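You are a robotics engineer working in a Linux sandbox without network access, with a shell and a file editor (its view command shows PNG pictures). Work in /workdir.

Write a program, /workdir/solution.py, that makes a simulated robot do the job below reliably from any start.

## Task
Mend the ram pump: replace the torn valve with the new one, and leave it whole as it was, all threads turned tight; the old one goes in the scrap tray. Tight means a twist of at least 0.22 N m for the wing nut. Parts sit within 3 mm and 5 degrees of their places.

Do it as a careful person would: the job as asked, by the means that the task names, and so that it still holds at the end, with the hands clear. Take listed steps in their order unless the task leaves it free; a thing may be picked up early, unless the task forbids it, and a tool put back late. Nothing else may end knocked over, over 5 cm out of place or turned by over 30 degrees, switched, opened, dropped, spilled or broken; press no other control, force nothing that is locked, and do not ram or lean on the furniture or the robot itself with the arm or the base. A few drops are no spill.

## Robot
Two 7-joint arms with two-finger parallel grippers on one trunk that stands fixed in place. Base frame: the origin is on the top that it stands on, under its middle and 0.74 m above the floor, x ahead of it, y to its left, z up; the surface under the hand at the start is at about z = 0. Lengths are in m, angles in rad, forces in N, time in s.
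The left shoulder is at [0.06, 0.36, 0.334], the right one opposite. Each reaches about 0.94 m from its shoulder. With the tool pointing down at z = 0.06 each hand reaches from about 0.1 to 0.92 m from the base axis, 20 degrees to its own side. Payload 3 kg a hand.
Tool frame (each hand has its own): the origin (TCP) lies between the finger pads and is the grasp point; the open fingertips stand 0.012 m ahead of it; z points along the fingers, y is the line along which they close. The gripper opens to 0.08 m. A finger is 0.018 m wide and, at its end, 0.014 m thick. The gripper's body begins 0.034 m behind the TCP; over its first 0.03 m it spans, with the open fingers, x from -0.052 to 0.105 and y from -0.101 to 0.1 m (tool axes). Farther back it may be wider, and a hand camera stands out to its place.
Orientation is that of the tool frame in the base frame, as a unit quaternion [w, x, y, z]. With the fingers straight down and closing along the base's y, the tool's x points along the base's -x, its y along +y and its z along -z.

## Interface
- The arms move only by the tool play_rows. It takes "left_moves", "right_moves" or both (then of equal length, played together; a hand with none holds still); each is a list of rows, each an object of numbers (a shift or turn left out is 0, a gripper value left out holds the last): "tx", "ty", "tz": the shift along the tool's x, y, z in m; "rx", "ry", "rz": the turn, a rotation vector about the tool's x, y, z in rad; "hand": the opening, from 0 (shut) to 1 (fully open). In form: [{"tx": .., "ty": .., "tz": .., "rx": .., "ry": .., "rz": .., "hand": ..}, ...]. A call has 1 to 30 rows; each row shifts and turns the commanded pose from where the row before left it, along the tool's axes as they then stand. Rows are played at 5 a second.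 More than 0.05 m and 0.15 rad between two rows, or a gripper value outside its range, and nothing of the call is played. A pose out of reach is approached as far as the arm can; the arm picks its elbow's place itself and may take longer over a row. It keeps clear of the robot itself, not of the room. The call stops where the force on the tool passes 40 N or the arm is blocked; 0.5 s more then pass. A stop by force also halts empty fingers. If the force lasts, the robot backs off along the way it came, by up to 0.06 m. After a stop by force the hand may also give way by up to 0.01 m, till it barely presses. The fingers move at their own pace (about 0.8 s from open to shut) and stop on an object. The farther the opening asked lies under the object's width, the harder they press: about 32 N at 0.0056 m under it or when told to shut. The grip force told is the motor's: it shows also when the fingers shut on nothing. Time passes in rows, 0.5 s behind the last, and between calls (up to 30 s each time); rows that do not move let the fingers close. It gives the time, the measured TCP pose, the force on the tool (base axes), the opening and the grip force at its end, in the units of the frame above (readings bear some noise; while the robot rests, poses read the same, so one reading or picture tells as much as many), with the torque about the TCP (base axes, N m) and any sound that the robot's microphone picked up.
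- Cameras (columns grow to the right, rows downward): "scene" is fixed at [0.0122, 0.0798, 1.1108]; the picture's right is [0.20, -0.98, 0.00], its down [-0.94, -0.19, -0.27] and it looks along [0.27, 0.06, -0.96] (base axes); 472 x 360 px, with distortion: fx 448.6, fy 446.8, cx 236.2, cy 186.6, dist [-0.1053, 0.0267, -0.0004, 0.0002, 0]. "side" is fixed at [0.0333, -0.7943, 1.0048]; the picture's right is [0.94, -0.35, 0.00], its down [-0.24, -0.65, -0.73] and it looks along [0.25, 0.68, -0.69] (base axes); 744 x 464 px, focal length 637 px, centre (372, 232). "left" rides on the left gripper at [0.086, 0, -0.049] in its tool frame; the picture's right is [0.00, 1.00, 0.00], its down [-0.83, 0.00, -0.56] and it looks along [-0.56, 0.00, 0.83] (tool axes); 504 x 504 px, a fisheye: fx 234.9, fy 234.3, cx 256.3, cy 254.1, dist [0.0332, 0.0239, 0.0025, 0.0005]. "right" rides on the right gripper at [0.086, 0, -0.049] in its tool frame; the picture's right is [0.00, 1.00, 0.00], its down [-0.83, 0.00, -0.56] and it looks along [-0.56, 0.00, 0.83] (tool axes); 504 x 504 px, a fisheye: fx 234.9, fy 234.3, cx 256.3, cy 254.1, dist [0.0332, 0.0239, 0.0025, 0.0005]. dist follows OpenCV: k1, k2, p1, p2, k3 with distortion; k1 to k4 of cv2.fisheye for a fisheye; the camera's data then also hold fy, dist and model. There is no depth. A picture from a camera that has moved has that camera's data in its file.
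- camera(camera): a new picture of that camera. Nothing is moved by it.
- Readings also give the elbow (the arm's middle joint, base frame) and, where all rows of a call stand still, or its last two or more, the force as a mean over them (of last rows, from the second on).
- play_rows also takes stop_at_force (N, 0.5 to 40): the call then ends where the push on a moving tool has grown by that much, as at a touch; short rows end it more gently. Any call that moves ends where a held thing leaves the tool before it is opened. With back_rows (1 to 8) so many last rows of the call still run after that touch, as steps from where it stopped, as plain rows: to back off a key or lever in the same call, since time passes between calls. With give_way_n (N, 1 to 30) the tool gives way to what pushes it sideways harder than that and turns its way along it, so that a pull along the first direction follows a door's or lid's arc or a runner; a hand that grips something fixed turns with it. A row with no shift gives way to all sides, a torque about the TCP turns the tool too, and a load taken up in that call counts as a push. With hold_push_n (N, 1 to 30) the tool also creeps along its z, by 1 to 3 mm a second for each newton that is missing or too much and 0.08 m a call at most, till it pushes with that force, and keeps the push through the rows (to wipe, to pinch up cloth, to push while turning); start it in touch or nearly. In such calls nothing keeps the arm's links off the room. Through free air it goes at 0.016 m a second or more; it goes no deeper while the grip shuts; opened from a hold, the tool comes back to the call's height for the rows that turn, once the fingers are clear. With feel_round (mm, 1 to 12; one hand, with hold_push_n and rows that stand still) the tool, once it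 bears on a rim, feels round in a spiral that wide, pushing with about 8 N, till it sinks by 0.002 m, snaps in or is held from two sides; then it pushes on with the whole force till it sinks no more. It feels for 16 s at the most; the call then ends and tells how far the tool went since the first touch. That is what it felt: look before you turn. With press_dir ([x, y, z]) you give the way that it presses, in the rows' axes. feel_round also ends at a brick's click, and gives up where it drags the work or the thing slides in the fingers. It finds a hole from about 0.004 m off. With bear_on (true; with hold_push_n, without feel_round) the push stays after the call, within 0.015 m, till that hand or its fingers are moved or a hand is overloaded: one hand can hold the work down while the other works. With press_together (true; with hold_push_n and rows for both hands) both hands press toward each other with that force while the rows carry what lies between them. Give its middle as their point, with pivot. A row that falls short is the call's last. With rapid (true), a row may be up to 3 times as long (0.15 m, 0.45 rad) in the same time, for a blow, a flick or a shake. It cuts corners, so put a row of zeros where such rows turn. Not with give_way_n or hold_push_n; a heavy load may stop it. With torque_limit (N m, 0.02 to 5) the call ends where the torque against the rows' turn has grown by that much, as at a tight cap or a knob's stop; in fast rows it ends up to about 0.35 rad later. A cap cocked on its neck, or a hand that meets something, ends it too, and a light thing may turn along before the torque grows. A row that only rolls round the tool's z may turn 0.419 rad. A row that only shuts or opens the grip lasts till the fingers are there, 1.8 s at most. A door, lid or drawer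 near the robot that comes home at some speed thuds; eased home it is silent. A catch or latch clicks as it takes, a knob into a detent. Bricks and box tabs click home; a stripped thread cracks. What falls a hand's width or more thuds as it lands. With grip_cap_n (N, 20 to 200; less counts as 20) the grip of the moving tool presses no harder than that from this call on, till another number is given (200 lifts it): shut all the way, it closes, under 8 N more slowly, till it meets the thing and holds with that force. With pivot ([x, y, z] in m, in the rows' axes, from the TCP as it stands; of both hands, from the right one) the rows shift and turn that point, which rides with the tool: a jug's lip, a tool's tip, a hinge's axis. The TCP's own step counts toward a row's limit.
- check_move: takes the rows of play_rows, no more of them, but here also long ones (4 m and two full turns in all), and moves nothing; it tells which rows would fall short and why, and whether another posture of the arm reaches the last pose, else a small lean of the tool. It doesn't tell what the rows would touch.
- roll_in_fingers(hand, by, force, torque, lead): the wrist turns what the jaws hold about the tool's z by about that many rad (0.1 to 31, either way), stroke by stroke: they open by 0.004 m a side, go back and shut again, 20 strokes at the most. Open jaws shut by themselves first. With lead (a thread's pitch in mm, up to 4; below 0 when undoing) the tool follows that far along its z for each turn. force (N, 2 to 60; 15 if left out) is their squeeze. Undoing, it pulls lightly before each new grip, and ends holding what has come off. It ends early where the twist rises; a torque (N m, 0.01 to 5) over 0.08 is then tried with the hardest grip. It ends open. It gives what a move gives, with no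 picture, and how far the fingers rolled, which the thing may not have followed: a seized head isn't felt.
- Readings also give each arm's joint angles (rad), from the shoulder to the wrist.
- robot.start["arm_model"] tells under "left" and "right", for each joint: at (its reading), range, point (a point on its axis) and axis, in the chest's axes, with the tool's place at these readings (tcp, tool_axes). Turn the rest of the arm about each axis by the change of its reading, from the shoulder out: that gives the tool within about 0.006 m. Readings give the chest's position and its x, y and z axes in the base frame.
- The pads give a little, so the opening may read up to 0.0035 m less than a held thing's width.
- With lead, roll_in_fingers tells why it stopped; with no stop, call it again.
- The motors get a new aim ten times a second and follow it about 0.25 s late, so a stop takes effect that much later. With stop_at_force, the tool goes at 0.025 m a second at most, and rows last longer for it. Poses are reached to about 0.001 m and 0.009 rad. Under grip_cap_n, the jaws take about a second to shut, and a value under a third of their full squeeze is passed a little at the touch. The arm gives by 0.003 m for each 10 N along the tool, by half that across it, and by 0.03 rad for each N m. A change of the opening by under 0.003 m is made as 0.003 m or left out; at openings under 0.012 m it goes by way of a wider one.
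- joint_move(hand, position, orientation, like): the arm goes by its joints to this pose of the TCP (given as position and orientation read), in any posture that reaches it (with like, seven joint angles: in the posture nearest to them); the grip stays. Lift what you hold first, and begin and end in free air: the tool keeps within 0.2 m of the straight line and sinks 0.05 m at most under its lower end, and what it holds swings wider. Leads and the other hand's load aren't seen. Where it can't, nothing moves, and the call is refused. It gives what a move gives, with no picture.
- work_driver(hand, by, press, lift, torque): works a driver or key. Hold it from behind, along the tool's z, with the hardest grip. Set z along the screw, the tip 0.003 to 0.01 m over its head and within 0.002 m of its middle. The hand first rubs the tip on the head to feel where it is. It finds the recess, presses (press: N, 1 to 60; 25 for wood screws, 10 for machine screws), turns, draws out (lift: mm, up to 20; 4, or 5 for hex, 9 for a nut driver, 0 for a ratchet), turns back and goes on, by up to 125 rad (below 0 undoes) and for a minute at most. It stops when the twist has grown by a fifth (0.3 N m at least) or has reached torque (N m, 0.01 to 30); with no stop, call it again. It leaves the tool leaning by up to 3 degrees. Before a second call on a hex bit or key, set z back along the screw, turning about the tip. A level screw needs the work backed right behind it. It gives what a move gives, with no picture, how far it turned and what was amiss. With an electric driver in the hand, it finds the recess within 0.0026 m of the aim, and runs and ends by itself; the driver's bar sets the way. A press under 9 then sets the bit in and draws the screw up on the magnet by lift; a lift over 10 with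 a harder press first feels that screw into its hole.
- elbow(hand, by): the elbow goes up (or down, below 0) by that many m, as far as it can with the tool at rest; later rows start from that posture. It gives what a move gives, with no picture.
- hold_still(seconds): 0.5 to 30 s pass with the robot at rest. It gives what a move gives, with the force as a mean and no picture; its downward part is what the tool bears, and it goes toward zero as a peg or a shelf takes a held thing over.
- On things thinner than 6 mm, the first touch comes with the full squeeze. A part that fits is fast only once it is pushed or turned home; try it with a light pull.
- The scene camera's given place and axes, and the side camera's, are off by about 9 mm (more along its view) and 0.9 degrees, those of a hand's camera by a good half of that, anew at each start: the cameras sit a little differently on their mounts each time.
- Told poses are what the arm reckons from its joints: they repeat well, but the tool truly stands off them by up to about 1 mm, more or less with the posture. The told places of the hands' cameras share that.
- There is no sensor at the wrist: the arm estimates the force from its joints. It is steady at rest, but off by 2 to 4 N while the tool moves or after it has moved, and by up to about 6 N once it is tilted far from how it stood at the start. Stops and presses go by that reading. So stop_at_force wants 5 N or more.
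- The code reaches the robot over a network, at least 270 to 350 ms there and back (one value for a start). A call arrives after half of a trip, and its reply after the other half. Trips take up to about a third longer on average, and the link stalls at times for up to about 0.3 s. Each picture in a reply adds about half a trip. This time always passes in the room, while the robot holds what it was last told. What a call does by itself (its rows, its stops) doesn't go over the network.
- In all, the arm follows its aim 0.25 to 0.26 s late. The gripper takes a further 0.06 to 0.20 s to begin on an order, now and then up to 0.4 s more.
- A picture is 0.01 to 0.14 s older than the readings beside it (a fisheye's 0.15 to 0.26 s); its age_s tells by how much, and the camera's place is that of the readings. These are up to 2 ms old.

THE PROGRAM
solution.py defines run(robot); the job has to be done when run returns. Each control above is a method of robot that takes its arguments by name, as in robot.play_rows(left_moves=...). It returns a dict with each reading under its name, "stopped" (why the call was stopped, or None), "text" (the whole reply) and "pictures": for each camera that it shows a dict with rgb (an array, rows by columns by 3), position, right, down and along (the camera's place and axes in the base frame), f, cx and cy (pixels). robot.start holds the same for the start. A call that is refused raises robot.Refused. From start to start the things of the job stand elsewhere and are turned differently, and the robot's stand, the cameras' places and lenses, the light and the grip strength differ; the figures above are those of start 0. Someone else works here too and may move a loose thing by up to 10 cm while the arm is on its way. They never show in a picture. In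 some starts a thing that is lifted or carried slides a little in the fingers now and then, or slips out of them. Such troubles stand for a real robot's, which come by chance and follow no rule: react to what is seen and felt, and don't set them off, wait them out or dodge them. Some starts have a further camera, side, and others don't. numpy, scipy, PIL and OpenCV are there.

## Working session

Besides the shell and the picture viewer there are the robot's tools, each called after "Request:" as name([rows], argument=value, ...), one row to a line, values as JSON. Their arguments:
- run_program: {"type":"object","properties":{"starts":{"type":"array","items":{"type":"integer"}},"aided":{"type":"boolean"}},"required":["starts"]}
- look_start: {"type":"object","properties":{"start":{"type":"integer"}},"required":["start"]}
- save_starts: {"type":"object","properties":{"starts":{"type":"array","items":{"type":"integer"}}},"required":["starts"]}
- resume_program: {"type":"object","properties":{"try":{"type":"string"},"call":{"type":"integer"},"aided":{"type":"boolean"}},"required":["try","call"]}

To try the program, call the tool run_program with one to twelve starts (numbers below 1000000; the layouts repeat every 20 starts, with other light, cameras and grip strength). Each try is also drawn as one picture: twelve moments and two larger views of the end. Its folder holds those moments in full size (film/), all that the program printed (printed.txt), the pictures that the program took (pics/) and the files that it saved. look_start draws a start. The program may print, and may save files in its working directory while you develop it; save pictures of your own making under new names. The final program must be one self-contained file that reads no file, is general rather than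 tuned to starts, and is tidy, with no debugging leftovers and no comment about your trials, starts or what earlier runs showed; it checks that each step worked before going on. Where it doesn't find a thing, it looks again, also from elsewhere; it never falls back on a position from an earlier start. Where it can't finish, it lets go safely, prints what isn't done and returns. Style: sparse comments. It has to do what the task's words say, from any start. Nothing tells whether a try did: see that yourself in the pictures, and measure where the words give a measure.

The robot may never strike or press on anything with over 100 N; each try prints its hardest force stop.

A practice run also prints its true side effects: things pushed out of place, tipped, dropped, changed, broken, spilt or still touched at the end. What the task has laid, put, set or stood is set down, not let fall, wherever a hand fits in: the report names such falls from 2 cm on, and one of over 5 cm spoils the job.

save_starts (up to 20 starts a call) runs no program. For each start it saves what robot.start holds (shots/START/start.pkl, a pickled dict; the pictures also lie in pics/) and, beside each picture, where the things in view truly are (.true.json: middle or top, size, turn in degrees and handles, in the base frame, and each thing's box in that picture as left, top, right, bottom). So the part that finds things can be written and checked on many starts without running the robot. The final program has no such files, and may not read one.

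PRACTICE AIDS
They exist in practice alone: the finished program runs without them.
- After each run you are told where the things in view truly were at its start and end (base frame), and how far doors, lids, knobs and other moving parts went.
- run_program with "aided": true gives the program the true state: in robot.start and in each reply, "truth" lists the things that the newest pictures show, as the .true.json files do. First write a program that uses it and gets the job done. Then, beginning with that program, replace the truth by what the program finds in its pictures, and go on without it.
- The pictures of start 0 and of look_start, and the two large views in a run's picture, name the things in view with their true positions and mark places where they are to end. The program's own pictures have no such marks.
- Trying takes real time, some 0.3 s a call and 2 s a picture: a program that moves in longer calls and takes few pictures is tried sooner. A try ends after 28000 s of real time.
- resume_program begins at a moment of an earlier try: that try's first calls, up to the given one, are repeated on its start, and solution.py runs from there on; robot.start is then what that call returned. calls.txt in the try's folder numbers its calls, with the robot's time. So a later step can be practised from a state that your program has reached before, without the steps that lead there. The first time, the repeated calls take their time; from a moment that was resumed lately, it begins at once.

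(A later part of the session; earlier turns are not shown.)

```bash
cd /workdir && cat src/g_bench.py
```

```text
# ---------------------------------------------------------------- finding things and getting about

SURE = 0.42
SURVEY = (((0.32, -0.22, 0.42), 0), ((0.28, 0.08, 0.42), 0), ((0.40, 0.12, 0.42), 170), ((0.42, -0.20, 0.42), 170))
SURVEY_SHIFTS = ((0, 0, 0), (0.08, 0.05, 0.02), (0.03, -0.08, -0.03))
REST = (0.36, 0.60, 0.50)
WALL, TALL = 0.43, 0.285
MARGINS = np.array([24, 18, 12, 6, 3]) * MM


class Bench:
    def __init__(self, robot):
        self.arm, self.idle = Arm(robot, 'right'), Arm(robot, 'left')
        self.nuts = [wing_nut(), wing_nut()]
        self.yoke = Part('yoke', YOKE, 'grey', (8, 40), [(13.5, 30, 50)], [(x, 0, 0) for x in (-56, -30, 30, 56)],
                         lead=21, across=0)
        self.dome = Part('air dome', DOME, 'red', (30, 50), [(92.5, 57.6, 80), (89, 57.6, 80)], [(0, 0, -25), (0, 0, -55)],
                         lead=6, rests=[(94, 0)], topple=20)
        self.torn, self.fresh = valve('torn valve', 'grey', False), valve('new valve', 'red', True)
        self.tray = Part('scrap tray', TRAY, 'grey', (20, 60), across=0)
        self.parts = [self.torn, self.fresh, self.dome, self.yoke, *self.nuts]
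        self.pump = self.fixed = self.first_views = None
        self.table = 0.0
        self.too_near = np.minimum(apart(CELLS, self.arm.shoulder), apart(CELLS, self.idle.shoulder)) < 0.25
        self.chance = np.random.default_rng(0)

    @property
    def load(self):
        return next((part for part in self.parts if part.state == HELD), None)

    def known(self, but=None):
        return [part for part in self.parts if part is not but and part.state not in (LOST, HELD)]

    def screens(self, but):
        return [(CASTING, self.pump)] + [(part.shape, part.pose) for part in self.known(but)]

    def off_pump(self, P):
        """The distance from the pump's base plate."""
        return norm(np.maximum(abs(apply(inv(self.pump), P)[..., :2]) - PLATE.max(0)[:2] * MM, 0), axis=-1)

    def survey(self, shift):
        self.arm.rise(max(0, 0.36 - self.arm.pose[2, 3]), step=0.04)
        views = []
        for p, yaw in SURVEY:
            self.arm.move(tool_at(np.add(p, shift), yaw * DEG))
            views.append(self.arm.look())
        return views

    def circle(self, p, height):
        """Views of a place from four sides, from this height or as near as there is room."""
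        arm, room, views = self.arm, self.room(), []
        p = p + (p - arm.shoulder) * max(0.31 / apart(p, arm.shoulder) - 1, 0)
        p[0] = np.clip(p[0], 0.18, self.pump[0, 3] + WALL - 0.14)
        side = 1 if arm.split(arm.pose)[6] > arm.easy_yaw(arm.pose[:3, 3]) else -1
        for turn in (120, 40, -40, -120):
            T = tool_at((*p[:2], height), arm.easy_yaw(p) + side * turn * DEG)
            T[2, 3] = max(height, self.headroom(T, room))
            poses = self.route(T, room)
            if poses:
                self.follow(poses)
                views.append(arm.look())
        return views

    def find_pump(self):
        arm = self.arm
        self.idle.move(tool_at(self.idle.pose[:3, 3] + 0.03 * UP, 0), tool_at(REST, 0))
        for shift in SURVEY_SHIFTS:
            views = self.survey(shift)
            self.first_views = self.first_views or views[:]
            calibrate(views)
            red = share(views, 'red', CELLS[:, :, None] + np.arange(0.09, 0.175, 0.02)[:, None] * UP).mean(2)
            red = ndimage.gaussian_filter(red, 4)
            if red.max() < 0.3:
                continue
            spot = CELLS[np.unravel_index(red.argmax(), red.shape)]
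            for z, yaw, opening in ((0.38, 75, 0.08), (0.27, 75, 0.04), (0.27, -15, 0.02), (0.27, -105, 0.06), (0.38, -105, 0.08)):
                arm.move(tool_at(spot + z * UP, arm.easy_yaw(spot) + yaw * DEG))
                arm.grip(opening)
                views.append(arm.look())
            close = views[-4:-1]
            pump, _ = search(close, PUMP, [frame(spot, a * UP) for a in np.arange(0, 180, 4) * DEG], grid(2, 16, 16, 0),
                             lambda T: refine(close, PUMP, T, (4, 4, 3, 0, 0, 3)), blur=3, tries=2)
            pump = calibrate(views, calibrate(views, pump))
            if match(close, PUMP, pump)[0] > SURE:
                self.pump = max((pump, pump @ spin(np.pi)), key=lambda T: match(views, CASTING, T, [(PUMP, T)], blur=1)[0])
                self.table = pump[2, 3]
                return views
        raise Stuck('the pump was not found')

    def take_stock(self):
        views = self.find_pump()
        places = [(0, SEAT_Z), (0, SEAT_Z), (0, SEAT_Z), (0, YOKE_Z), (STUD_X, NUT_Z), (-STUD_X, NUT_Z)]
        for part, (x, z) in zip(self.parts, places):
            part.home = self.pump @ frame((x * MM, 0, z * MM))
            if part is not self.fresh:
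                part.pose, part.state = part.home, SEATED
        self.chart(views)
        for part in (self.fresh, self.tray):
            views = views + self.hunt(part, views)
        self.chart(views)

    def locate(self, part, views, p):
        """Searches round p for the part in any attitude."""
        screens = self.screens(part)
        shifts = grid(2, 18, 18, 0) if part.small else grid(3, 33, 33, 0)
        if self.off_pump(p) < part.radius:
            shifts = np.vstack([shifts, shifts + PLATE[:, 2].max() * MM * UP])
        T, support = search(views, part.shape, part.resting(p), shifts,
                            lambda T: refine(views, part.shape, T, (3, 3, 3, 4, 4, 4), screens), screens,
                            blur=1.5 if part.small else 3, tries=6)
        if tilt(T) < 6 * DEG and T[2, 3] < self.table + 2.5 * MM:
            T = refine(views, part.shape, frame((*T[:2, 3], self.table), heading(T) * UP), (2, 2, 0, 0, 0, 2), screens)
        taken = any(other.shape is part.shape and norm((other.pose - T)[:3, 3]) < 0.012 for other in self.known(part))
        return T if support > SURE and not taken else None

    def seen_on_pump(self, part):
        """Looks whether the part is on its pin, ring or studs, home or not."""
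        views, screens = self.circle(part.home[:3, 3], 0.25), self.screens(part)
        turns = range(0, 180, 10) if part in self.nuts else [0]
        T, support = search(views, part.shape, [part.home @ spin(a * DEG) for a in turns], grid(1, 3, 3, 16) + 0.015 * UP,
                            lambda T: refine(views, part.shape, T, (1, 1, 2, 2, 2, 3), screens), screens, blur=1)
        if support > SURE:
            home = norm((T - part.home)[:3, 3]) < 1.5 * MM and tilt(T) < 3 * DEG
            part.pose, part.state = T, SEATED if home else PERCHED
        return support > SURE

    def leads(self, part, views):
        """Places where a thing may be: near where it was, where the bench has changed, where its colour shows."""
        height, radius = part.patch
        P, screens = CELLS + height * UP, self.screens(part) + [(PUMP, self.pump)]
        within = (self.fixed < TALL) & (apart(CELLS, self.arm.shoulder) < 0.88)
        within &= (self.off_pump(CELLS) > 0.02) | (part is not self.tray)
        for base in (self.arm.shoulder, self.idle.shoulder):
            within &= apart(CELLS, base - [0.06, 0, 0]) > 0.15

        def best(votes, n):
            return [p + self.table * UP for p in patches(votes * within, radius)[:n]]
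        if views is None:
            here = self.arm.pose[:3, 3]
            if part.last_place is not None:
                yield part.last_place
            if self.load is not None:
                yield from best(share(self.circle(here, 0.18), part.tint, P, screens) * (apart(CELLS, here) < 0.2), 2)
            views = self.survey(SURVEY_SHIFTS[0])
            yield from best(change(views, self.first_views, P, screens), 5)
            if part.home is not None:
                yield part.home[:3, 3]
        yield from best(share(views, part.tint, P, screens), 4)
        for shift in SURVEY_SHIFTS[1:]:
            yield from best(share(self.survey(shift), part.tint, P, screens), 4)

    def hunt(self, part, views=None):
        """Finds a thing, beginning with the given views. Returns close views of it."""
        if views is None and part.home is not None and self.off_pump(self.arm.pose[:3, 3]) < 0.03 and self.seen_on_pump(part):
            return []
        for p in self.leads(part, views):
            close = self.circle(p, p[2] + 0.14)
            part.pose = self.locate(part, close, p) if close else None
            if part.pose is not None:
                part.state = ASTRAY
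                return close
        raise Stuck(f'the {part.name} was not found')

    def confirm(self, part, views):
        """Checks that a thing lies about where it should, and corrects its place."""
        screens = self.screens(part) + ([(self.load.shape, views[-1].tool @ self.load.held)] if self.load else [])
        T, support = search(views, part.shape, [part.pose], grid(1, 6, 6, 0),
                            lambda T: refine(views, part.shape, T, (2, 2, 0, 0, 0, 3), screens), screens, blur=1, tries=2)
        if support < SURE:
            part.lose(foot(part.points()))
            raise Trouble(f'the {part.name} is not where it should be')
        part.pose = T

    def chart(self, views):
        """Maps whatever stands about besides the loose things."""
        heights = carve(views)
        wall = CELLS[..., 0] - self.pump[0, 3] - WALL
        heights[(self.off_pump(CELLS) < 0.05) | (wall > -0.08) | (CELLS[..., 1] < -0.5)] = 0
        for part in (self.fresh, self.tray):
            if part.pose is not None:
                heights[distance(footprint(part.points())) < 0.018] = 0
        for base in (self.arm.shoulder, self.idle.shoulder):
            heights[apart(CELLS, base) < 0.15] = 0
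        layers = [(wall > 0) * TALL, relief([PLATE, *CASTING.solids], self.pump)]
        labels, count = ndimage.label(heights > 0.04)
        # Thin or pale tops do not show, so what stands about counts as tall, and what is wide as taller still.
        for blob in (labels == k + 1 for k in range(count)):
            (x, y), radius = cv2.minEnclosingCircle(CELLS[blob][:, :2].astype(np.float32))
            if heights[blob].max() < 0.085:
                layers.append(heights * blob)
            elif radius > 0.06 or x < 0.08:
                layers.append(TALL * footprint(CELLS[blob]))
            else:
                layers.append(0.19 * (apart(CELLS, (x, y, 0)) < radius))
        self.fixed = np.max(layers, axis=0)

    def room(self, but=None):
        layers = [self.fixed] + [relief(part.shape.solids, part.pose) for part in self.known(but)]
        if self.tray.pose is not None:
            rim = footprint(self.tray.points())
            layers.append((rim ^ ndimage.binary_erosion(rim, iterations=3)) * self.tray.points()[:, 2].max())
        return Room(np.max(layers, axis=0).clip(self.table))

    def headroom(self, T, room):
        """The height from which on the hand, turned as in T, passes freely with its load."""
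        outline = self.arm.outline(T, self.arm.width)
        lowest = self.load.points(T @ self.load.held) if self.load else outline[0]
        return T[2, 3] + max(room.hand_lack(outline, 0.018) + 0.01, room.lack(lowest, 0.009) + 0.012,
                             self.table + 0.035 - lowest[:, 2].min())

    def open_way(self, goal, room):
        """A way over open bench; the hand does not turn over the pump."""
        arm, here = self.arm, self.arm.pose
        spots = np.vstack([room.way(here[:3, 3], goal[:3, 3], self.too_near)[1:-1], goal[:3, 3]])
        a, b, gone = arm.split(here), arm.split(goal), np.cumsum(0.01 + (self.off_pump(spots) > 0.04))
        return [arm.join(np.r_[spot, (a + t * (b - a))[3:]]) for spot, t in zip(spots, gone / gone[-1])]

    def route(self, goal, room, *then):
        """A low way to the goal that the arm can follow, or None. A load rather takes the open way."""
        here, ways = self.arm.pose, [[goal]]
        if apart(here[:3, 3], goal[:3, 3]) > 0.08:
            ways.insert(0 if self.load else 1, self.open_way(goal, room))
        for way in ways:
            poses = self.arm.path(here, way, 0.04)
            need = ndimage.maximum_filter1d([self.headroom(T, room) for T in poses], 3)
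            need[[0, -1]] = np.maximum(need[[0, -1]], [here[2, 3], goal[2, 3]])
            z = np.minimum(np.maximum.accumulate(need), np.maximum.accumulate(need[::-1])[::-1])
            poses = [shifted(T, (h - T[2, 3]) * UP) for T, h in zip(poses, z)] + [goal]
            if self.arm.reaches(*poses, *then):
                return poses
        return None

    def follow(self, poses, within=2 * MM):
        if poses is None:
            raise Trouble('the arm finds no way')
        first, *across, last = poses
        if self.arm.miss(first) > 2 * MM:
            self.arm.move(first)
        self.arm.move(*across)
        if self.arm.miss(last) > within:
            self.arm.move(last, step=0.025, within=within)

    def travel(self, goal, within=2 * MM):
        self.follow(self.route(goal, self.room()), within)

    def choose(self, options, part, tries=40, accept=lambda option: True):
        """The best option for which there is room and which the arm reaches, or None. Mishaps shuffle the order."""
        arm, room, rated = self.arm, self.room(part), []
        for option in options:
            T = option.pose
            x = arm.split(T)
            twist = abs(x[6] - arm.easy_yaw(x[:3]))
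            outline = [P - np.array([0, 0.015, 0.04, 0.1])[:, None, None] * T[:3, 2] for P in arm.outline(T, option.grip.opening)]
            if twist < 150 * DEG and room.hand_lack(outline, MARGINS[-1]) < 0.5 * MM:
                margin = next(m for m in MARGINS if room.hand_lack(outline, m) < 0.5 * MM)
                wrist = norm(outline[2].mean(1) - arm.shoulder, axis=1).min()
                cost = 60 * (MARGINS[0] - margin) + 40 * max(0.24 - wrist, 0) + norm(x[3:6]) + 0.05 * twist ** 2
                rated.append((cost + option.drawback + self.chance.uniform(0, 0.4 * part.mishaps), option))
        for _, option in sorted(rated, key=lambda pair: pair[0])[:tries]:
            if accept(option) and self.route(option.pose, room, option.pose @ frame((0, 0, -0.1))):
                return option
        return None
```

```bash
cd /workdir && cat src/h_job.py
```

```text
# ---------------------------------------------------------------- the job

PITCH = 1.25 * MM
TIGHT = 0.55
GOOD = 2
YAWS = np.arange(0, 360, 15) * DEG
LEANS = np.array([0, 15, -15, 30, -24, 42, 52]) * DEG


def tips_at(p, yaw, lean):
    """The tool pose whose fingertips reach down to p."""
    return tool_at(p + (12 * np.cos(lean) + 9 * abs(np.sin(lean))) * MM * UP, yaw, lean)


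class Job(Bench):
    scrapped = tight = False

    # ---- taking things

    def holding(self, part):
        return self.arm.width > 0.4 * part.grip.span and self.arm.read('grip_force') > 2

    def check_hold(self, part):
        """Measures how the part lies in the fingers, and whether that is straight enough to fit it."""
        view = self.arm.look()
        if not self.holding(part):
            raise Trouble(f'the {part.name} is not in the hand')
        shape, tool = part.shape, view.tool
        if part.soft:
            squash = inv(part.held[:3, :3]) @ np.diag([1, min(1, view.width / part.grip.span), 1]) @ part.held[:3, :3]
            shape = Shape([c @ squash for c in shape.solids], [(c @ squash, n) for c, n in shape.lines])
        T = refine([view], shape, tool @ part.held, (1, 0.5, 0.1, 0.1, 0.3, 0.1), about=tool)
        support = match([view], shape, T)[0]
        pitched = [tool @ frame(turn=(0, a * DEG, 0)) @ part.held for a in range(-48, 49, 8)]
        slid, better = search([view], shape, pitched, (grid(1.5, 9, 0, 12) + 0.006 * UP) @ tool[:3, :3].T,
                              lambda T: refine([view], shape, T, (1.5, 0.3, 1.5, 0.3, 3, 1), about=tool))
        differs = norm((slid - T)[:3, 3]) > 1.8 * MM or tilt(inv(T) @ slid) > 4 * DEG
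        if better > max(support + (0.03 if differs else 0.08), SURE):
            T, support = slid, better
        if support > SURE:
            part.held = inv(tool) @ T
        off = apply(part.held, part.grips[0].height * UP)
        part.straight = (support > SURE and part.grip is part.grips[0] and tilt(DOWN @ part.held) < 3 * DEG
                         and abs(off[0]) < 3 * MM and abs(off[2]) < 5 * MM)

    def close_on(self, part):
        """Shuts the fingers. Only the part's own standing grip has a sure width."""
        arm, span = self.arm, part.grip.span
        proper = part.grip is part.grips[0]
        arm.grip(span - 3 * MM if part.soft and proper else 0.012 if part.soft else 0)
        if not (0.6 * span if proper else 4 * MM) < arm.width < span + 4 * MM:
            raise Trouble(f'the fingers missed the {part.name}')
        if not proper:
            part.grip = part.grip._replace(span=arm.width)

    def take(self, part):
        part.held, part.state = inv(self.arm.pose) @ part.pose, HELD
        part.held[1, 3] = -part.grip.height * part.held[1, 2]

    def grasp(self, part, T):
        if self.arm.touch(T, 8, 3 * MM) and self.arm.miss(T) > 2 * MM:
            raise Trouble(f'the fingers met something at the {part.name}')
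        self.arm.move(T, within=0.4 * MM)
        self.close_on(part)

    def pump_yaw(self, part):
        """The hand's yaw for this part: clear of the studs, and easy on the wrist."""
        if part in self.nuts:
            return self.arm.easy_yaw(part.home[:3, 3]) + 90 * DEG
        yaw = heading(self.pump) - (0 if part is self.yoke else 35 * DEG)
        easy = self.arm.easy_yaw(self.pump[:3, 3])
        return easy + wrap(yaw - easy, np.pi)

    def take_off(self, part):
        arm, part.grip = self.arm, part.grips[0]
        if part in self.nuts:
            self.unscrew(part)
        else:
            T = tool_at(apply(part.pose, part.grip.height * UP), self.pump_yaw(part))
            arm.grip(part.grip.opening)
            self.travel(shifted(T, 0.035 * UP), within=0.5 * MM)
            self.grasp(part, T)
        self.take(part)
        arm.rise(part.lead + 0.012, step=0.005)
        self.check_hold(part)

    def holds(self, part, pose):
        """Ways to grip the part squarely, as it stands or lies. Those that get the job on have a drawback under GOOD."""
        axis, lying = pose[:3, 2], tilt(pose) > 35 * DEG
        grip, points = part.grips[-1]._replace() if lying else part.grips[0], part.points(pose)
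        ground = max(points[:, 2].min(), self.table) + 1.3 * MM
        if abs(axis[2]) < np.cos(35 * DEG):
            yaws = np.arctan2(axis[1], axis[0]) + np.array([0, np.pi])
        else:
            yaws = YAWS if part.across is None else heading(pose) + part.across * DEG + np.array([0, np.pi])
        for yaw, lean, slide in itertools.product(yaws, LEANS, part.slides):
            contact = apply(pose, grip.height * UP + slide)
            T = tips_at(np.r_[contact[:2], max(contact[2] - 0.012, ground)], yaw, lean)
            held, inside = inv(T) @ pose, apply(inv(T), points)
            if inside[abs(inside[:, 0] - 0.03) < 0.08, 2].min() < -0.0325:
                continue
            if lying:
                # The hand can lean farther with its camera up than down to stand the part up.
                most = (LEANS.max() if held[0, 2] > 0 else -LEANS.min()) + (0 if part.small else 20 * DEG)
                left = max(tilt(DOWN @ held) - most, 0)
                drawback = 2 * left if left < part.topple else GOOD
            else:
                drawback = 0 if part.last_hold is None else 0.4 * min(norm(rotvec(inv(held) @ part.last_hold)), 1)
                drawback += GOOD * (lean != 0)
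            yield Option(T, grip, drawback + GOOD * slide.any())

    def good_hold(self, part, pose, tries):
        return self.choose([option for option in self.holds(part, pose) if option.drawback < GOOD], part, tries)

    def pinches(self, part):
        """Ways to get a small part between the fingers anyhow."""
        points, height = part.points(), 7 * MM
        for yaw, lean, lift in itertools.product(YAWS, LEANS, (1.3 * MM, 6 * MM)):
            across, middle = np.array([-np.sin(yaw), np.cos(yaw), 0]), apply(part.pose, height * UP)
            reach = (points - middle) @ across
            middle += across * (reach.max() + reach.min()) / 2
            T = tips_at(np.r_[middle[:2], max(points[:, 2].min(), self.table) + lift], yaw, lean)
            yield Option(T, Grip(height, np.ptp(reach), np.ptp(reach) + 0.01), GOOD + 1 + 150 * lift)

    def pick_up(self, part):
        arm, views = self.arm, []
        option = (self.good_hold(part, part.pose, 20)
                  or self.choose([*self.holds(part, part.pose), *(self.pinches(part) if part.small else ())], part))
        if option is None or part.mishaps % 4 == 3:
            return self.drag(part)
        hold, part.grip = inv(part.pose) @ option.pose, option.grip
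        arm.grip(part.grip.opening)
        self.travel(option.pose @ frame((0, 0, -0.1)))
        for back in (0.1, 0.045):
            arm.move(part.pose @ hold @ frame((0, 0, -back)))
            views.append(arm.look())
            self.confirm(part, views)
        self.grasp(part, part.pose @ hold)
        self.take(part)
        arm.rise(0.025, step=0.005)
        self.check_hold(part)

    def drag(self, part):
        """Draws a part toward the open with the fingertips."""
        arm, points, part.mishaps = self.arm, part.points(), 0
        middle = foot(points)
        spots = self.room(part).way(middle, next(self.parking(part, middle))[0], self.too_near)
        out = (spots[:4][-1] - middle + [MM, 0, 0]) * [1, 1, 0]
        out /= norm(out)
        options = []
        for behind in (0.6, 0.3, 0):
            spot = middle + behind * out * min(((points - middle) @ out).min(), -0.0) * (part is self.dome)
            spot[2] = points[apart(points, spot) < apart(points, spot).min() + 0.008, 2].max()
            for yaw, lean in itertools.product(YAWS, LEANS):
                T = tips_at(spot, yaw, lean)
                tips = apply(T, finger_points(0))
                T = shifted(T, spot - foot(tips[tips[:, 2] < spot[2] + 0.1 * MM]))
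                options.append(Option(T, Grip(0, 0, 0), -behind))
        option = self.choose(options, part)
        if option is None:
            raise Stuck(f'the hand cannot get at the {part.name}')
        arm.grip(0)
        self.travel(shifted(option.pose, 0.015 * UP))
        part.lose(np.r_[(middle + 0.07 * out)[:2], self.table])
        arm.touch(shifted(option.pose, -0.012 * UP), 6, 1.5 * MM)
        rows = arm.rows(arm.path(arm.pose, [shifted(arm.pose, 0.07 * out)], 3 * MM))
        arm.play(rows, hold_push_n=7, press_dir=list(-arm.pose[2, :3]))
        arm.rise(0.04)
        arm.grip(FULL_OPENING)

    # ---- putting things down

    def upright(self, part, place, yaw):
        """The tool pose that stands the held part at this place with the hand at this yaw."""
        T = tool_at((0, 0, 0), yaw)
        T = frame(turn=swing((T @ part.held)[:3, 2], UP)) @ T
        return shifted(T, place - (T @ part.held)[:3, 3])

    def underside(self, part, T):
        low = foot(part.points(T @ part.held))
        low[2] = min(low[2], apply(T, finger_points(self.arm.width))[:, 2].min())
        return low

    def stances(self, part, place):
        """Tool poses that bring the held part down on this place."""
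        for yaw in YAWS:
            for T in [self.upright(part, place, yaw)] + [tool_at(place, yaw, lean) for lean in LEANS]:
                yield shifted(T, place - self.underside(part, T))

    def parking(self, part, start):
        """Free places with room for the hand and an open way to them, each with its cost."""
        room, others = self.room(part), [p for p in (*self.known(part), self.tray) if p.pose is not None and not p.on_pump]
        heights = room.heights.copy()
        if self.tray in others:
            heights[footprint(self.tray.points())] = 0.028
        if part is not self.dome and self.dome.on_pump:
            heights[apart(CELLS, next(self.parking(self.dome, self.pump[:3, 3]))[0]) < self.dome.radius] = 0.124
        reach, (x, y, _) = apart(NODES, self.arm.shoulder), NODES.T
        wrist = NODES + (self.arm.shoulder - NODES) * 0.088 / (reach[:, None] + MM)
        lacks = [want - distance(heights > height)[cell(P)] for want, height, P in
                 ((part.radius + 0.035, 0.006, NODES), (0.09, 0.04, NODES), (0.135, 0.14, wrist))]
        lack = np.max(lacks + [0.13 - apart(NODES, other.pose[:3, 3]) for other in others if part is self.dome], axis=0)
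        cost = 40 * lack.clip(0) + 6 * (lack + 0.04).clip(0) + 0.3 * room.ways(start, self.too_near)[0] + self.off_pump(NODES)
        cost[(reach < 0.33) | (reach > 0.78) | (x < 0.17) | (y < -0.42) | self.too_near[cell(NODES)]] = np.inf
        for _ in range(4):
            place = NODES[cost.argmin()]
            yield place + self.table * UP, cost.min()
            cost[apart(NODES, place) < 0.1] = np.inf

    def let_go(self, part, state):
        part.pose, part.last_hold, part.held, part.state = self.arm.pose @ part.held, part.held, None, state
        self.arm.grip(part.grip.opening)

    def set_down(self, part, goal):
        arm, ground = self.arm, self.underside(part, goal)[2]
        self.check_hold(part)
        goal = shifted(goal, (ground - self.underside(part, goal)[2]) * UP)
        arm.touch(shifted(goal, 4 * MM * UP), 6, 3 * MM)
        for _ in range(2):
            arm.touch(shifted(goal, -0.008 * UP), 6, MM)
            if self.underside(part, arm.pose)[2] < ground + 3 * MM:
                break
        self.let_go(part, ASTRAY)
        arm.back_off(0.05)
        part.pose = frame((*part.pose[:2, 3], ground), heading(part.pose) * UP)

    def park(self, part):
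        """Sets the part down where it can be gripped well; what cannot be brought upright is laid on its side."""
        def stands(T):
            return tilt(T @ part.held) < part.topple

        def drawback(T):
            angle = tilt(T @ part.held)
            return 6 * angle if stands(T) else 8 + 6 * abs(angle - part.rests[0, 0])

        def sound(option):
            pose = option.pose @ part.held
            if stands(option.pose):
                pose = frame((*pose[:2, 3], self.table), heading(pose) * UP)
            return part.straight and tilt(option.pose @ DOWN) < 3 * DEG or self.good_hold(part, pose, 3)
        options = [Option(T, part.grip, drawback(T) + cost) for place, cost in self.parking(part, self.arm.pose[:3, 3])
                   for T in self.stances(part, place)]
        option = self.choose(options, part, 120, sound) or self.choose(options, part)
        if option is None:
            raise Trouble(f'there is no place for the {part.name}')
        upright = stands(option.pose)
        self.travel(shifted(option.pose, 0.03 * UP))
        self.set_down(part, option.pose)
        if upright:
            self.confirm(part, [self.arm.look()])
            part.state, part.mishaps = PARKED, 0
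        else:
            part.lose(part.pose[:3, 3])

    def discard(self, part):
        tray = self.tray
        if tray.state == LOST:
            self.hunt(tray)
        option = self.choose([Option(T, part.grip, 4 * abs(x)) for x in (0, -0.025, 0.025)
                              for T in self.stances(part, apply(tray.pose, (x, 0, 0.004)))], part)
        if option is None:
            raise Trouble('there is no room for the hand at the scrap tray')
        hold = inv(tray.pose) @ option.pose
        for height in (0.07, 0.04):
            self.travel(shifted(tray.pose @ hold, height * UP))
            self.confirm(tray, [self.arm.look()])
        self.set_down(part, tray.pose @ hold)
        place = part.pose[:3, 3]
        part.pose = self.locate(part, [self.arm.look(), *self.circle(place, 0.12)], place)
        if part.pose is None or (abs(apply(inv(tray.pose), foot(part.points()))) > [0.055, 0.04, 0.01]).any():
            part.lose(place)
            raise Trouble(f'the {part.name} is not in the tray')
        self.scrapped = True

    def lower_home(self, part):
        """Brings the held part onto its pin, ring or studs, as far down as it slides."""
        arm = self.arm
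        place = part.home[:3, 3] + (7.5 * MM * UP if part in self.nuts else 0)

        def goal(height):
            return self.upright(part, place + height * UP, self.pump_yaw(part))

        def short():
            return arm.pose[2, 3] - goal(0)[2, 3]
        self.travel(goal(part.lead + 0.012), within=0.5 * MM)
        self.check_hold(part)
        if not part.straight:
            raise Trouble(f'the {part.name} has slid in the fingers')
        arm.move(goal(part.lead + 0.003), within=0.25 * MM)
        touched = arm.touch(goal(-0.006), 7, 1.5 * MM)
        if short() > 1.5 * MM:
            arm.play([{}] * 5, hold_push_n=8, feel_round=3)
        self.check_hold(part)
        if not touched or short() > (1.8 if part in self.nuts else 2.5) * MM:
            raise Trouble(f'the {part.name} did not go home')

    def fit(self, part):
        if not part.straight:
            return self.park(part)
        self.lower_home(part)
        if part in self.nuts:
            return self.screw(part)
        self.let_go(part, PERCHED)
        self.arm.rise(0.04, step=0.02)
        self.seen_in_place(part, [self.arm.look()])

    def seen_in_place(self, part, views):
        part.pose = part.home
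        self.confirm(part, views)
        if apart(part.pose[:3, 3], part.home[:3, 3]) > 2.5 * MM:
            part.lose()
            raise Trouble(f'the {part.name} is off its place')
        part.pose, part.state, part.mishaps = part.home, SEATED, 0

    # ---- the wing nuts

    def see_nut(self, nut, spread=15):
        """Measures the height and turn of a nut on its stud."""
        view = self.arm.look()
        poses = [nut.pose @ spin(a * DEG) for a in np.arange(-spread, spread + 1, 5)]
        T, support = search([view], NUT, poses, grid(0.5, 0, 0, 2),
                            lambda T: refine([view], NUT, T, (0.1, 0.1, 1, 0, 0, 4)), blur=1, tries=2)
        if support < SURE:
            nut.lose()
            raise Trouble('a wing nut is not on its stud')
        nut.pose = frame((*nut.home[:2, 3], T[2, 3]), heading(T) * UP)
        return T[2, 3] - nut.home[2, 3]

    def roll(self, angle, pace=0.4):
        n = int(abs(angle) / pace) + 1
        return [dict(rz=float(-angle / n))] * n

    def face_nut(self, nut, way, across):
        """Turns the open hand to a yaw from which it can turn the nut this way; returns how far it can."""
        arm = self.arm
        easy = arm.easy_yaw(nut.home[:3, 3])
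        yaw = easy - way * 65 * DEG + wrap(heading(nut.pose) + across - easy + way * 65 * DEG, np.pi)
        if abs(yaw - arm.split(arm.pose)[6]) > 8 * DEG:
            arm.must(self.roll(yaw - arm.split(arm.pose)[6]))
        arm.move(tool_at(nut.pose[:3, 3] + nut.grip.height * UP, yaw), within=0.8 * MM)
        return easy + way * 90 * DEG - yaw

    def stroke(self, nut, way):
        turn = self.face_nut(nut, way, 90 * DEG)
        self.close_on(nut)
        self.turn_held(nut, turn)

    def turn_held(self, nut, turn, press=0.0):
        rise = turn / (2 * np.pi) * PITCH
        self.arm.must([dict(tz=float(press - rise / 2))] + self.roll(turn))
        nut.pose = shifted(nut.pose @ spin(turn), rise * UP)

    def is_free(self):
        z = self.arm.pose[2, 3]
        self.arm.must([dict(tz=-3 * MM)])
        return self.arm.pose[2, 3] - z > 1.6 * MM

    def wrench(self, nut, way, turn=None):
        """Turns the nut with the fingers against its wings; tells whether it came up tight."""
        arm = self.arm
        room = self.face_nut(nut, way, 0)
        start, slack = arm.split(arm.pose)[6], way * 47 * DEG
        arm.grip(0.025)
        arm.must(self.roll(0.7 * slack))
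        rest = 0.3 * slack + (room if turn is None else turn)
        tight = arm.play(self.roll(rest, 0.11), torque_limit=TIGHT if way < 0 else 1.2)
        turned = arm.split(arm.pose)[6] - start - slack
        twist = arm.read('moment')[2]
        arm.must(self.roll(-0.4 * slack))
        twist -= arm.read('moment')[2]
        arm.grip(nut.grip.opening)
        nut.pose = shifted(nut.pose @ spin(turned), turned / (2 * np.pi) * PITCH * UP)
        return bool(tight) and twist > 0.7 * TIGHT

    def reach_nut(self, nut):
        arm, nut.grip = self.arm, nut.grips[0]
        arm.grip(nut.grip.opening)
        easy = arm.easy_yaw(nut.home[:3, 3])
        self.travel(tool_at(nut.home[:3, 3] + 0.06 * UP, easy + wrap(heading(nut.pose) + 90 * DEG - easy, np.pi)))
        height = self.see_nut(nut, 90)
        arm.move(tool_at(nut.pose[:3, 3] + nut.grip.height * UP, arm.split(arm.pose)[6]), step=0.015)
        return height

    def unscrew(self, nut):
        nut.state, self.tight = PERCHED, False
        if self.reach_nut(nut) < 1 * MM:
            self.wrench(nut, 1, 60 * DEG)
        for _ in range(24):
            self.face_nut(nut, 1, 90 * DEG)
            height = self.see_nut(nut)
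            self.stroke(nut, 1)
            held = inv(self.arm.pose) @ nut.pose
            if height > 4.5 * MM and self.is_free():
                nut.pose = self.arm.pose @ held
                return
            self.arm.grip(nut.grip.opening)
        raise Trouble('a wing nut does not come off')

    def screw(self, nut):
        nut.pose = self.arm.pose @ nut.held
        self.turn_held(nut, -np.pi, 0.5 * MM)
        if self.is_free():
            raise Trouble('a wing nut did not take the thread')
        nut.held, nut.state = None, PERCHED
        for _ in range(24):
            self.arm.grip(nut.grip.opening)
            self.face_nut(nut, -1, 90 * DEG)
            if self.see_nut(nut) < 1 * MM:
                nut.state = SEATED
                return
            self.stroke(nut, -1)
        raise Trouble('a wing nut does not run down')

    def tighten(self):
        """Turns the nuts by turns, so that the yoke stays level, until both stand tight."""
        tight = []
        for nut in self.nuts * 6:
            self.reach_nut(nut)
            tight.append(self.wrench(nut, -1))
            self.face_nut(nut, -1, 90 * DEG)
            if self.see_nut(nut) > 2 * MM:
                nut.state = PERCHED
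                raise Trouble('a wing nut has jammed')
            if tight[-2:] == [True, True]:
                self.tight = True
                return
        raise Trouble('the wing nuts do not come tight')

    # ---- the whole of it

    def due(self):
        """The part to be dealt with next and what to do with it; whatever belongs above it is parked first."""
        part = next((part for part in self.parts[1:] if part.state != SEATED), None) if self.scrapped else self.torn
        if part is not None and part not in self.nuts:
            for above in self.parts[:max(1, self.parts.index(part)):-1]:
                if above.state != PARKED:
                    return above, self.park
        return part, self.discard if part is self.torn else self.fit

    def advance(self):
        """Takes the next step; tells whether the job is done."""
        part, deliver = self.due()
        lost = [other for other in self.parts if other.state == LOST]
        if self.load:
            (deliver if self.load is part else self.park)(self.load)
        elif lost:
            self.hunt(lost[0])
            if lost[0] is self.yoke and self.dome.on_pump and not self.yoke.on_pump and not self.seen_on_pump(self.dome):
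                self.dome.lose()
        elif part:
            (self.take_off if part.on_pump else self.pick_up)(part)
        elif not self.tight:
            self.tighten()
        else:
            views = self.circle(self.pump[:3, 3], 0.27)
            self.seen_in_place(self.dome, views)
            self.seen_in_place(self.yoke, views)
            return True
        return False

    def recover(self):
        """After a mishap: keeps a part that is still in the hand, else backs away to look at things anew."""
        arm, part = self.arm, self.load or self.due()[0]
        if part is not None:
            part.mishaps += 1
            if part.state == HELD and self.holding(part) and not arm.touch(shifted(arm.pose, 0.03 * UP), 15):
                return self.check_hold(part)
            if part.state != LOST:
                place = np.r_[(arm.pose if part.state == HELD else part.pose)[:2, 3], self.table]
                part.lose(place if part.state in (ASTRAY, PARKED) or self.off_pump(place) > 0 else None)
        arm.grip(max(arm.width, part.grip.opening if part and part.grip else 0.056))
        arm.back_off(0.04)

    def mend(self):
        self.take_stock()
        step, mishaps = self.advance, 0
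        for _ in range(160):
            try:
                if step():
                    return
                step = self.advance
            except Trouble as trouble:
                print('Trying again:', trouble)
                step, mishaps = self.recover, mishaps + 1
                if mishaps > 60:
                    break
        raise Stuck('too much keeps going wrong')

    def give_up(self):
        try:
            if self.load:
                self.park(self.load)
            self.arm.rise(max(0.3 - self.arm.pose[2, 3], 0), step=0.04)
        except (Trouble, Stuck) as trouble:
            print('While letting go:', trouble)
        if not self.scrapped:
            print('Not done: the torn valve is not in the scrap tray')
        for part in self.parts[1:]:
            if part.state != SEATED:
                print(f'Not done: the {part.name} is {part.state}, not in its place')
        if not self.tight:
            print('Not done: the wing nuts are not tightened')


def run(robot):
    job = Job(robot)
    try:
        job.mend()
        print('The pump is mended.')
    except (Trouble, Stuck) as trouble:
        print('Giving up:', trouble)
        job.give_up()
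```

```bash
cd /workdir && cat src/z_dev.py && cat build.sh sm.py dev.py t14.py t15.py then.py ed.py && ls runs | tail -30
```

```text
# ======================= development harness (never shipped) =======================
import pickle as _pk, time as _tm, traceback as _tb, builtins as _bi, os as _os, json as _js
_f = open('log.txt', 'w'); _rec = open('rec.bin', 'wb'); _S = dict(n=0, depth=0, truth={}, clock=0, job=None, pics=0, step=0, q=0, trouble=0)
_CFG = _js.load(open('/workdir/cfg.json')) if _os.path.exists('/workdir/cfg.json') else {}
np.set_printoptions(precision=1, suppress=True, linewidth=250)
def _log(*a): _bi.print('%4d %4.0f' % (_S['n'], _S['clock']), ' ' * _S['depth'], *a, file=_f, flush=True)
def _p(T): return 'None' if T is None else '(%.1f %.1f %.1f y%.0f t%.1f)' % (*(T[:3, 3] * 1e3), heading(T) / DEG, tilt(T) / DEG)
def _h(T): return 'held(%.1f %.1f %.1f lean %.1f %.1f)' % (*(T[:3, 3] * 1e3), np.arctan2(T[0, 2], -T[2, 2]) / DEG, np.arcsin(T[1, 2]) / DEG)
_NAMES = {'wing nut': 'wing nut', 'yoke': 'yoke bar', 'air dome': 'air dome', 'torn valve': 'torn', 'new valve': 'new valve', 'scrap tray': 'scrap tray'}
def _true(part, T):
    c = [t for t in _S.get('now') or [] if _NAMES[part.name] in t['name'] and 'centre' in t]
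    if not c or T is None: return ''
    mid = apply(T, (0, 0, part.shape.points[:, 2].max() / 2)); t = min(c, key=lambda t: norm(mid - t['centre']))
    return 'TRUE-est %s tilt %s/%.0f' % ((np.array(t['centre']) - mid) * 1e3, t.get('tilt'), tilt(T) / DEG)
print = lambda *a: _log('PRINT', *a) if not str(a[0]).startswith('Trying') else None
class _Stop(Exception): pass
class _Proxy:
    def __init__(s, r): s.r = r; s.start = r.start; s.Refused = r.Refused
    def __getattr__(s, name):
        def call(**k):
            _S['n'] += 1; r = getattr(s.r, name)(**k); _S['clock'] = r.get('clock', _S['clock'])
            if name == 'camera':
                _S['now'] = r.get('truth'); p = dict(r['pictures'][k['camera']]); p.pop('rgb'); j = _S['job']
                _pk.dump(dict(n=_S['n'], cam=p, truth=r.get('truth'), width=j.arm.width, mount=j.arm.mount.copy(), pump=j.pump, tray=j.tray.pose,
                              parts=[(q.name, q.pose, q.held, q.state) for q in j.parts], stack=[f.name for f in _tb.extract_stack()][-9:]), _rec); _rec.flush()
                for t in r.get('truth') or []:
                    if t['name'] in ('tin oiler', 'leaflet', 'scrap tray', 'new valve'):
                        c = np.array(t.get('centre', t.get('top'))); o = _S['truth'].get(t['name']); _S['truth'][t['name']] = c
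                        if o is not None and norm(o - c) > 0.004 and (t['name'] != 'new valve' or j.fresh.held is None and j.fresh.last_hold is None): _log('!! MOVED', t['name'], o * 1e3, c * 1e3)
            elif name == 'play_rows':
                extra = [l for l in r['text'].split('\n') if l and not l.startswith(('left', 'right', 'chest', 'clock', 'truth'))]
                o = {a: b for a, b in k.items() if 'moves' not in a}
                extra = [e for e in extra if not e.startswith('stops so far')]
                if r['stopped'] or o or any('sound' in e or 'hear' in e or 'short' in e for e in extra):
                    _log('.', o, 'z%.1f' % (r['right_position'][2] * 1e3), 'F', r['right_force'], 'Mz', r['right_moment'][2], 'w', r['right_width'], ' | '.join(extra).replace('(right hand): the force on the tool changed by as much as was asked', 'TOUCH').split('; the commanded')[0][:200])
            return r
        return call
def _wrap(name, show=None, enter=False):
    f = getattr(Job, name, None)
    if f is None: return
    def g(self, *a, **k):
        part = a[0] if a and isinstance(a[0], Part) else None
        if enter: _log('>', name, part.name if part else ''); _S['depth'] += 1
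        try: r = f(self, *a, **k)
        except Trouble as e:
            if not getattr(e, 'seen', 0):
                _log('!! TROUBLE in', name, ':', str(e)[:130], '| q%.2f tool' % _S['q'], _p(self.arm.pose), 'w', self.arm.width); e.seen = 1; _S['trouble'] += 1
                if _S['trouble'] > _CFG.get('troubles', 6): raise _Stop()
            raise
        finally: _S['depth'] -= enter
        if show: _log(name, show(self, part, r))
        return r
    setattr(Job, name, g)
for _n in ('take_off', 'pick_up', 'fit', 'discard', 'recover', 'screw', 'tighten', 'drag'): _wrap(_n, None, True)
_wrap('park', lambda j, p, r: _p(p.pose), True)
_wrap('hunt', lambda j, p, r: '%s %s %s' % (_p(p.pose), p.state, _true(p, p.pose)), True)
_wrap('locate', lambda j, p, r: '%s q%.2f at %s %s' % (r is not None, _S['q'], _p(_S['T']), _true(p, _S['T'])))
_wrap('seen_on_pump', lambda j, p, r: '%s q%.2f' % (r, _S['q']))
_wrap('confirm', lambda j, p, r: '%s q%.2f %s' % (p.name, _S['q'], _true(p, p.pose)))
_wrap('find_pump', lambda j, p, r: _p(j.pump))
_wrap('choose', lambda j, p, r: r and '%s open %.0f db %.1f' % (j.arm.split(r.pose) * np.r_[1e3, 1e3, 1e3, [1 / DEG] * 4], r.grip.opening * 1e3, r.drawback))
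_wrap('check_hold', lambda j, p, r: '%s q%.2f alt %.2f %s %s w%.1f %s' % (_h(p.held), _S['m'], _S['q'], _h(inv(j.arm.pose) @ _S['T']), 'ok' if p.straight else 'CROOKED', j.arm.width * 1e3, _true(p, j.arm.pose @ p.held)))
_wrap('close_on', lambda j, p, r: 'w%.1f g%.0f F%s' % (j.arm.width * 1e3, j.arm.read('grip_force'), j.arm.read('force')))
_wrap('see_nut', lambda j, p, r: 'h%.2f y%.1f q%.2f %s' % (r * 1e3, heading(p.pose) / DEG, _S['q'], _true(p, p.pose)))
_wrap('is_free', lambda j, p, r: '%s F%s' % (r, j.arm.read('force')))
_wrap('wrench', lambda j, p, r: '%s y%.1f Mz %s' % (r, heading(p.pose) / DEG, j.arm.read('moment')[2]))
_wrap('lower_home', lambda j, p, r: 'off home %s F%s' % (((j.arm.pose @ p.held)[:3, 3] - p.home[:3, 3]) * 1e3, j.arm.read('force')))
_search, _match = search, match
def search(*a, **k):
    m = _S.get('m'); r = _search(*a, **k); _S['T'], _S['q'] = r; _S['m'] = m; return r
def match(*a, **k):
    r = _match(*a, **k); _S['m'] = r[0]; return r
_init, _advance, _stock, _travel = Job.__init__, Job.advance, Job.take_stock, Job.travel
_KEYS = ('pose', 'home', 'held', 'last_hold', 'last_place', 'state', 'straight', 'mishaps')
def _new(self, robot):
    _init(self, robot); _S['job'] = self
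    _S['rng'] = np.random.default_rng([_CFG.get('seed', 0), int(robot.start['pictures']['scene']['rgb'].sum())] if 'state' not in _CFG else _CFG.get('seed', 0))
def _adv(self):
    _S['step'] += 1
    if _S['step'] > _CFG.get('last', 999): raise _Stop()
    _pk.dump(dict(pump=self.pump, fixed=self.fixed.astype(np.float16), table=self.table, mount=self.arm.mount, offsets=self.arm.offsets, scrapped=self.scrapped, tight=self.tight,
                  parts=[{k: getattr(q, k) for k in _KEYS} | {'grip': q.grip and tuple(q.grip)} for q in self.parts + [self.tray]]), open('state_%d.pkl' % _S['n'], 'wb'))
    return _advance(self)
def _st(self):
    if 'state' not in _CFG: return _stock(self)
    d = _pk.load(open(_CFG['state'], 'rb')); _S['n'] = int(_CFG['state'].split('_')[-1][:-4])
    self.pump, self.fixed, self.table, self.arm.offsets, self.scrapped, self.tight = d['pump'], d['fixed'].astype(float), d['table'], d['offsets'], d['scrapped'], d['tight']; self.arm.mount[:] = d['mount']
    for q, s in zip(self.parts + [self.tray], d['parts']):
        for k in _KEYS: setattr(q, k, s[k])
        q.grip = s['grip'] and (q.grips[0] if s['grip'] == tuple(q.grips[0]) else Grip(*s['grip']))
    import glob
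    base = _CFG.get('base', _os.path.dirname(_CFG['state'])); f = open(base + '/rec.bin', 'rb'); self.first_views = []
    for name in sorted(p for p in glob.glob(base + '/pics/*_right.png') if '/000' not in p)[:4]:
        r = _pk.load(f); self.first_views.append(View(dict(r['cam'], rgb=cv2.imread(name)[..., ::-1].copy()), r['width'], self.arm.mount))
    if 'then' in _CFG: exec(open(_CFG['then']).read(), dict(globals(), self=self))
def _tv(self, goal, within=2 * MM):
    part = self.load
    if part and apart(self.arm.pose[:3, 3], goal[:3, 3]) > 0.12 and (self.off_pump(self.arm.pose[:3, 3]) == 0 or self.off_pump(goal[:3, 3]) == 0):
        key = (self.parts.index(part), self.scrapped)
        if key not in _S.setdefault('dropped', set()) and part.name in _CFG.get('which', part.name) and _S['rng'].random() < _CFG.get('drop', 0):
            poses = self.route(goal, self.room()) or [goal]; poses = self.arm.path(self.arm.pose, poses, 0.02)[1:]
            ok = [k for k, T in enumerate(poses) if _CFG.get('near', [0, 1])[0] <= apart(T[:3, 3], self.pump[:3, 3]) <= _CFG.get('near', [0, 1])[1]] or [len(poses) // 2]
            k = ok[_S['rng'].integers(len(ok))]; rows = self.arm.rows([self.arm.pose] + poses[:k + 3]); rows[max(k - 2, 0)]['hand'] = min(1, (self.arm.width + 0.012) / 0.08)
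            _S['dropped'].add(key); self.arm.must(rows); self.arm.grip(0.012 if part.soft else 0); _S['trouble'] -= 1
            _log('INJECTED drop', part.name, _p(poses[k])); raise Trouble('injected')
        _S['dropped'].add(key)
    _travel(self, goal, within)
Job.__init__, Job.advance, Job.take_stock, Job.travel = _new, _adv, _st, _tv
_run = run
def run(robot):
    t0 = _tm.process_time()
    try: _run(_Proxy(robot))
    except _Stop: _log('STOPPED by harness')
    except Exception: _log(_tb.format_exc()); raise
    _log('END cpu %.0f' % (_tm.process_time() - t0))
#!/bin/sh
cd /workdir
cat src/[a-y]_*.py > solution.py
[ "$1" = final ] || cat src/z_dev.py >> solution.py
python3 -c "import solution" && rm -f log.txt rec.bin; wc -l solution.py
import sys,glob,re
run=sys.argv[1]; pat=sys.argv[2] if len(sys.argv)>2 else r'!!|INJECTED|END|STOPPED|Error|hunt .*(astray|perched|seated)'
for d in sorted(glob.glob(f'runs/{run}_start*'),key=lambda d:int(d.split('start')[1])):
    L=open(d+'/log.txt').read().split('\n'); print('==',d.split('_')[1],open(d+'/printed.txt').read().strip().split('\n')[-1][:100])
    for l in L:
        if re.search(pat,l) and 'injected' not in l and not (re.search(r'hunt (\(|None)',l) and int(l.split()[0])<75 and len(sys.argv)<3):
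            l=re.sub(r'stopped in row \d+ \(right hand\): |; the commanded pose is now the measured one|a move was stopped: |\(the readings are from.*?\|','',l); print(re.sub(' +',' ',l)[:170])
import glob,pickle,sys,time
src=''.join(open(f).read() for f in sorted(glob.glob('/workdir/src/[a-y]_*.py')))
exec(compile(src,'main','exec'))
np.set_printoptions(precision=2,suppress=True,linewidth=200)
def load(run,mount=None):
    mount=MOUNT.copy() if mount is None else mount;out={}
    for r in pickle.load(open(f'/workdir/runs/{run}/rec.pkl','rb')):
        r['cam']['rgb']=cv2.imdecode(r['png'],1); v=View(r['cam'],r['read']['right_width'],mount); v.truth=r['truth'];v.read=r['read'];v.rgb=r['cam']['rgb'];out[r['tag']]=v
    return out
def truths(V): return {t['name']:t for v in V.values() for t in v.truth}
def pos(t): return np.array(t.get('centre',t.get('top')))
def draw(v,items,c,hw=(60,45),sc=3,gain=1.3):
    u=v.project(np.array(c,float)).astype(int);x,y=np.clip(u-hw,0,504-2*np.array(hw));w,h=2*hw[0],2*hw[1]
    im=cv2.resize(np.clip(v.rgb[y:y+h,x:x+w,::-1]*gain,0,255).astype(np.uint8),None,fx=sc,fy=sc,interpolation=cv2.INTER_CUBIC)
    for sh,T,bl in items:
        for p in (v.contour(sh,T,bl)[1]-[x,y]+0.5)*sc-0.5:
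            if 0<=p[0]<im.shape[1]-1 and 0<=p[1]<im.shape[0]-1: im[int(p[1]):int(p[1])+1+(sc>2),int(p[0]):int(p[0])+1+(sc>2)]=(255,255,0)
    return im
def tile(ims,cols,out='/workdir/m0.png'):
    H=max(i.shape[0] for i in ims); W=max(i.shape[1] for i in ims)
    M=np.zeros((H*((len(ims)+cols-1)//cols),W*cols,3),np.uint8)
    for k,i in enumerate(ims): M[k//cols*H:k//cols*H+i.shape[0],k%cols*W:k%cols*W+i.shape[1]]=i
    cv2.imwrite(out,M)
def recs(run,shared=None):
    """views of a harness run, in order"""
    import os
    f=open(f'/workdir/runs/{run}/rec.bin','rb');R=[]
    while True:
        try:R.append(pickle.load(f))
        except EOFError:break
    files=[p for p in sorted(glob.glob(f'/workdir/runs/{run}/pics/*_right.png'),key=lambda p:int(os.path.basename(p).split('_')[0])) if not os.path.basename(p).startswith('000')]
    files=files[-len(R):]
    return list(zip(R,files))
def view_of(rf,mount=None):
    r,f=rf;r['cam']['rgb']=cv2.imread(f)[...,::-1].copy()
    v=View(r['cam'],r['width'],r['mount'] if mount is None else mount);v.truth=r['truth'];v.rgb=r['cam']['rgb'];v.rec=r;return v
from t9 import *
def restore(run,n,start):
    d=pickle.load(open(f'runs/{run}/state_{n}.pkl','rb')); j=Job(Fake(start))
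    j.pump,j.fixed,j.table,j.scrapped=d['pump'],d['fixed'].astype(float),d['table'],d['scrapped']; j.arm.mount[:]=d['mount']
    for q,s in zip(j.parts+[j.tray],d['parts']):
        for k in s: setattr(q,k,s[k])
        q.grip=s['grip'] and Grip(*s['grip'])
    return j
if __name__=='__main__':
    j=restore('020_start3',206,3); v=view_of([r for r in recs('020_start3') if r[0]['n']==206][0]); setpose(j,v.tool,v.width)
    print(j.arm.split(v.tool)*np.r_[1e3,1e3,1e3,[1/DEG]*4])
    for T in j.route(tool_at((.6447,-.1502,.0445),30*DEG),j.room())[:16]: print(j.arm.split(T)[[0,1,2,6]]*[1e3,1e3,1e3,1/DEG],end=' ')
from t14 import *
import glob
def tr(run):
    R=recs(run); V=[view_of(r,R[12][0]['mount']) for r in R[:13]]; j=Job(Fake(0)); j.pump=R[12][0]['pump']; return j,V
for run in ('022_start6','022_start10','022_start3','022_start4','022_start1'):
    j,V=tr(run); t=[t for v in V for t in v.truth if t['name']=='ram scrap'][0]; t=pos(t)
    for n in (9,13):
        v=share(V[:n],'grey',CELLS+.02*UP,[(CASTING,j.pump),(PUMP,j.pump)])
        print(run,n,[((q-t)[:2]*1e3).round().tolist() for q in patches(v,.06)[:3]])
j=restore('022_start4',1514,4); part=j.fresh; room=j.room(part); setpose(j,tool_at((.195,-.045,.07),.7),.036)
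print([[round(room.hand_lack(j.arm.outline(o.pose,.036),m)*1e3) for m in (.003,.024)] for o in j.holds(part) if o.pose[2,2]<-.999][::3])
o=j.choose(list(j.holds(part)),part); print(o.drawback)
arm=self.arm; self.too_near=apart(CELLS,arm.shoulder)<0.26
poses=self.route(tool_at((.6447,-.1502,.0445),30*DEG),self.room())
_log(arm.reaches(*poses))
_log(arm.robot.check_move(right_moves=arm.rows([arm.pose]+poses[:25]))['text'][:600])
_log(arm.robot.check_move(right_moves=arm.rows([arm.pose]+poses[:25])).keys())
arm.move(poses[0]); arm.play(arm.rows(poses[:20])); _log(arm.state['text'][:500], arm.state.keys())
raise _Stop()
def sub(f,a,b,n=1):
    f='/workdir/src/'+f; s=open(f).read(); assert a in s,(f,a); open(f,'w').write(s.replace(a,b,n))
def between(f,a,b,new):
    f='/workdir/src/'+f; s=open(f).read(); i=s.index(a); j=s.index(b,i) if b else len(s); open(f,'w').write(s[:i]+new+s[j:])
019_start10
019_start11
019_start2
019_start3
019_start4
019_start5
019_start6
019_start8
019_start9
020_start1
020_start10
020_start3
020_start4
020_start6
020_start9
021_start3
022_start1
022_start10
022_start3
022_start4
022_start6
022_start9
023_start0
023_start10
023_start11
023_start13
023_start2
023_start4
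023_start6
023_start9
```

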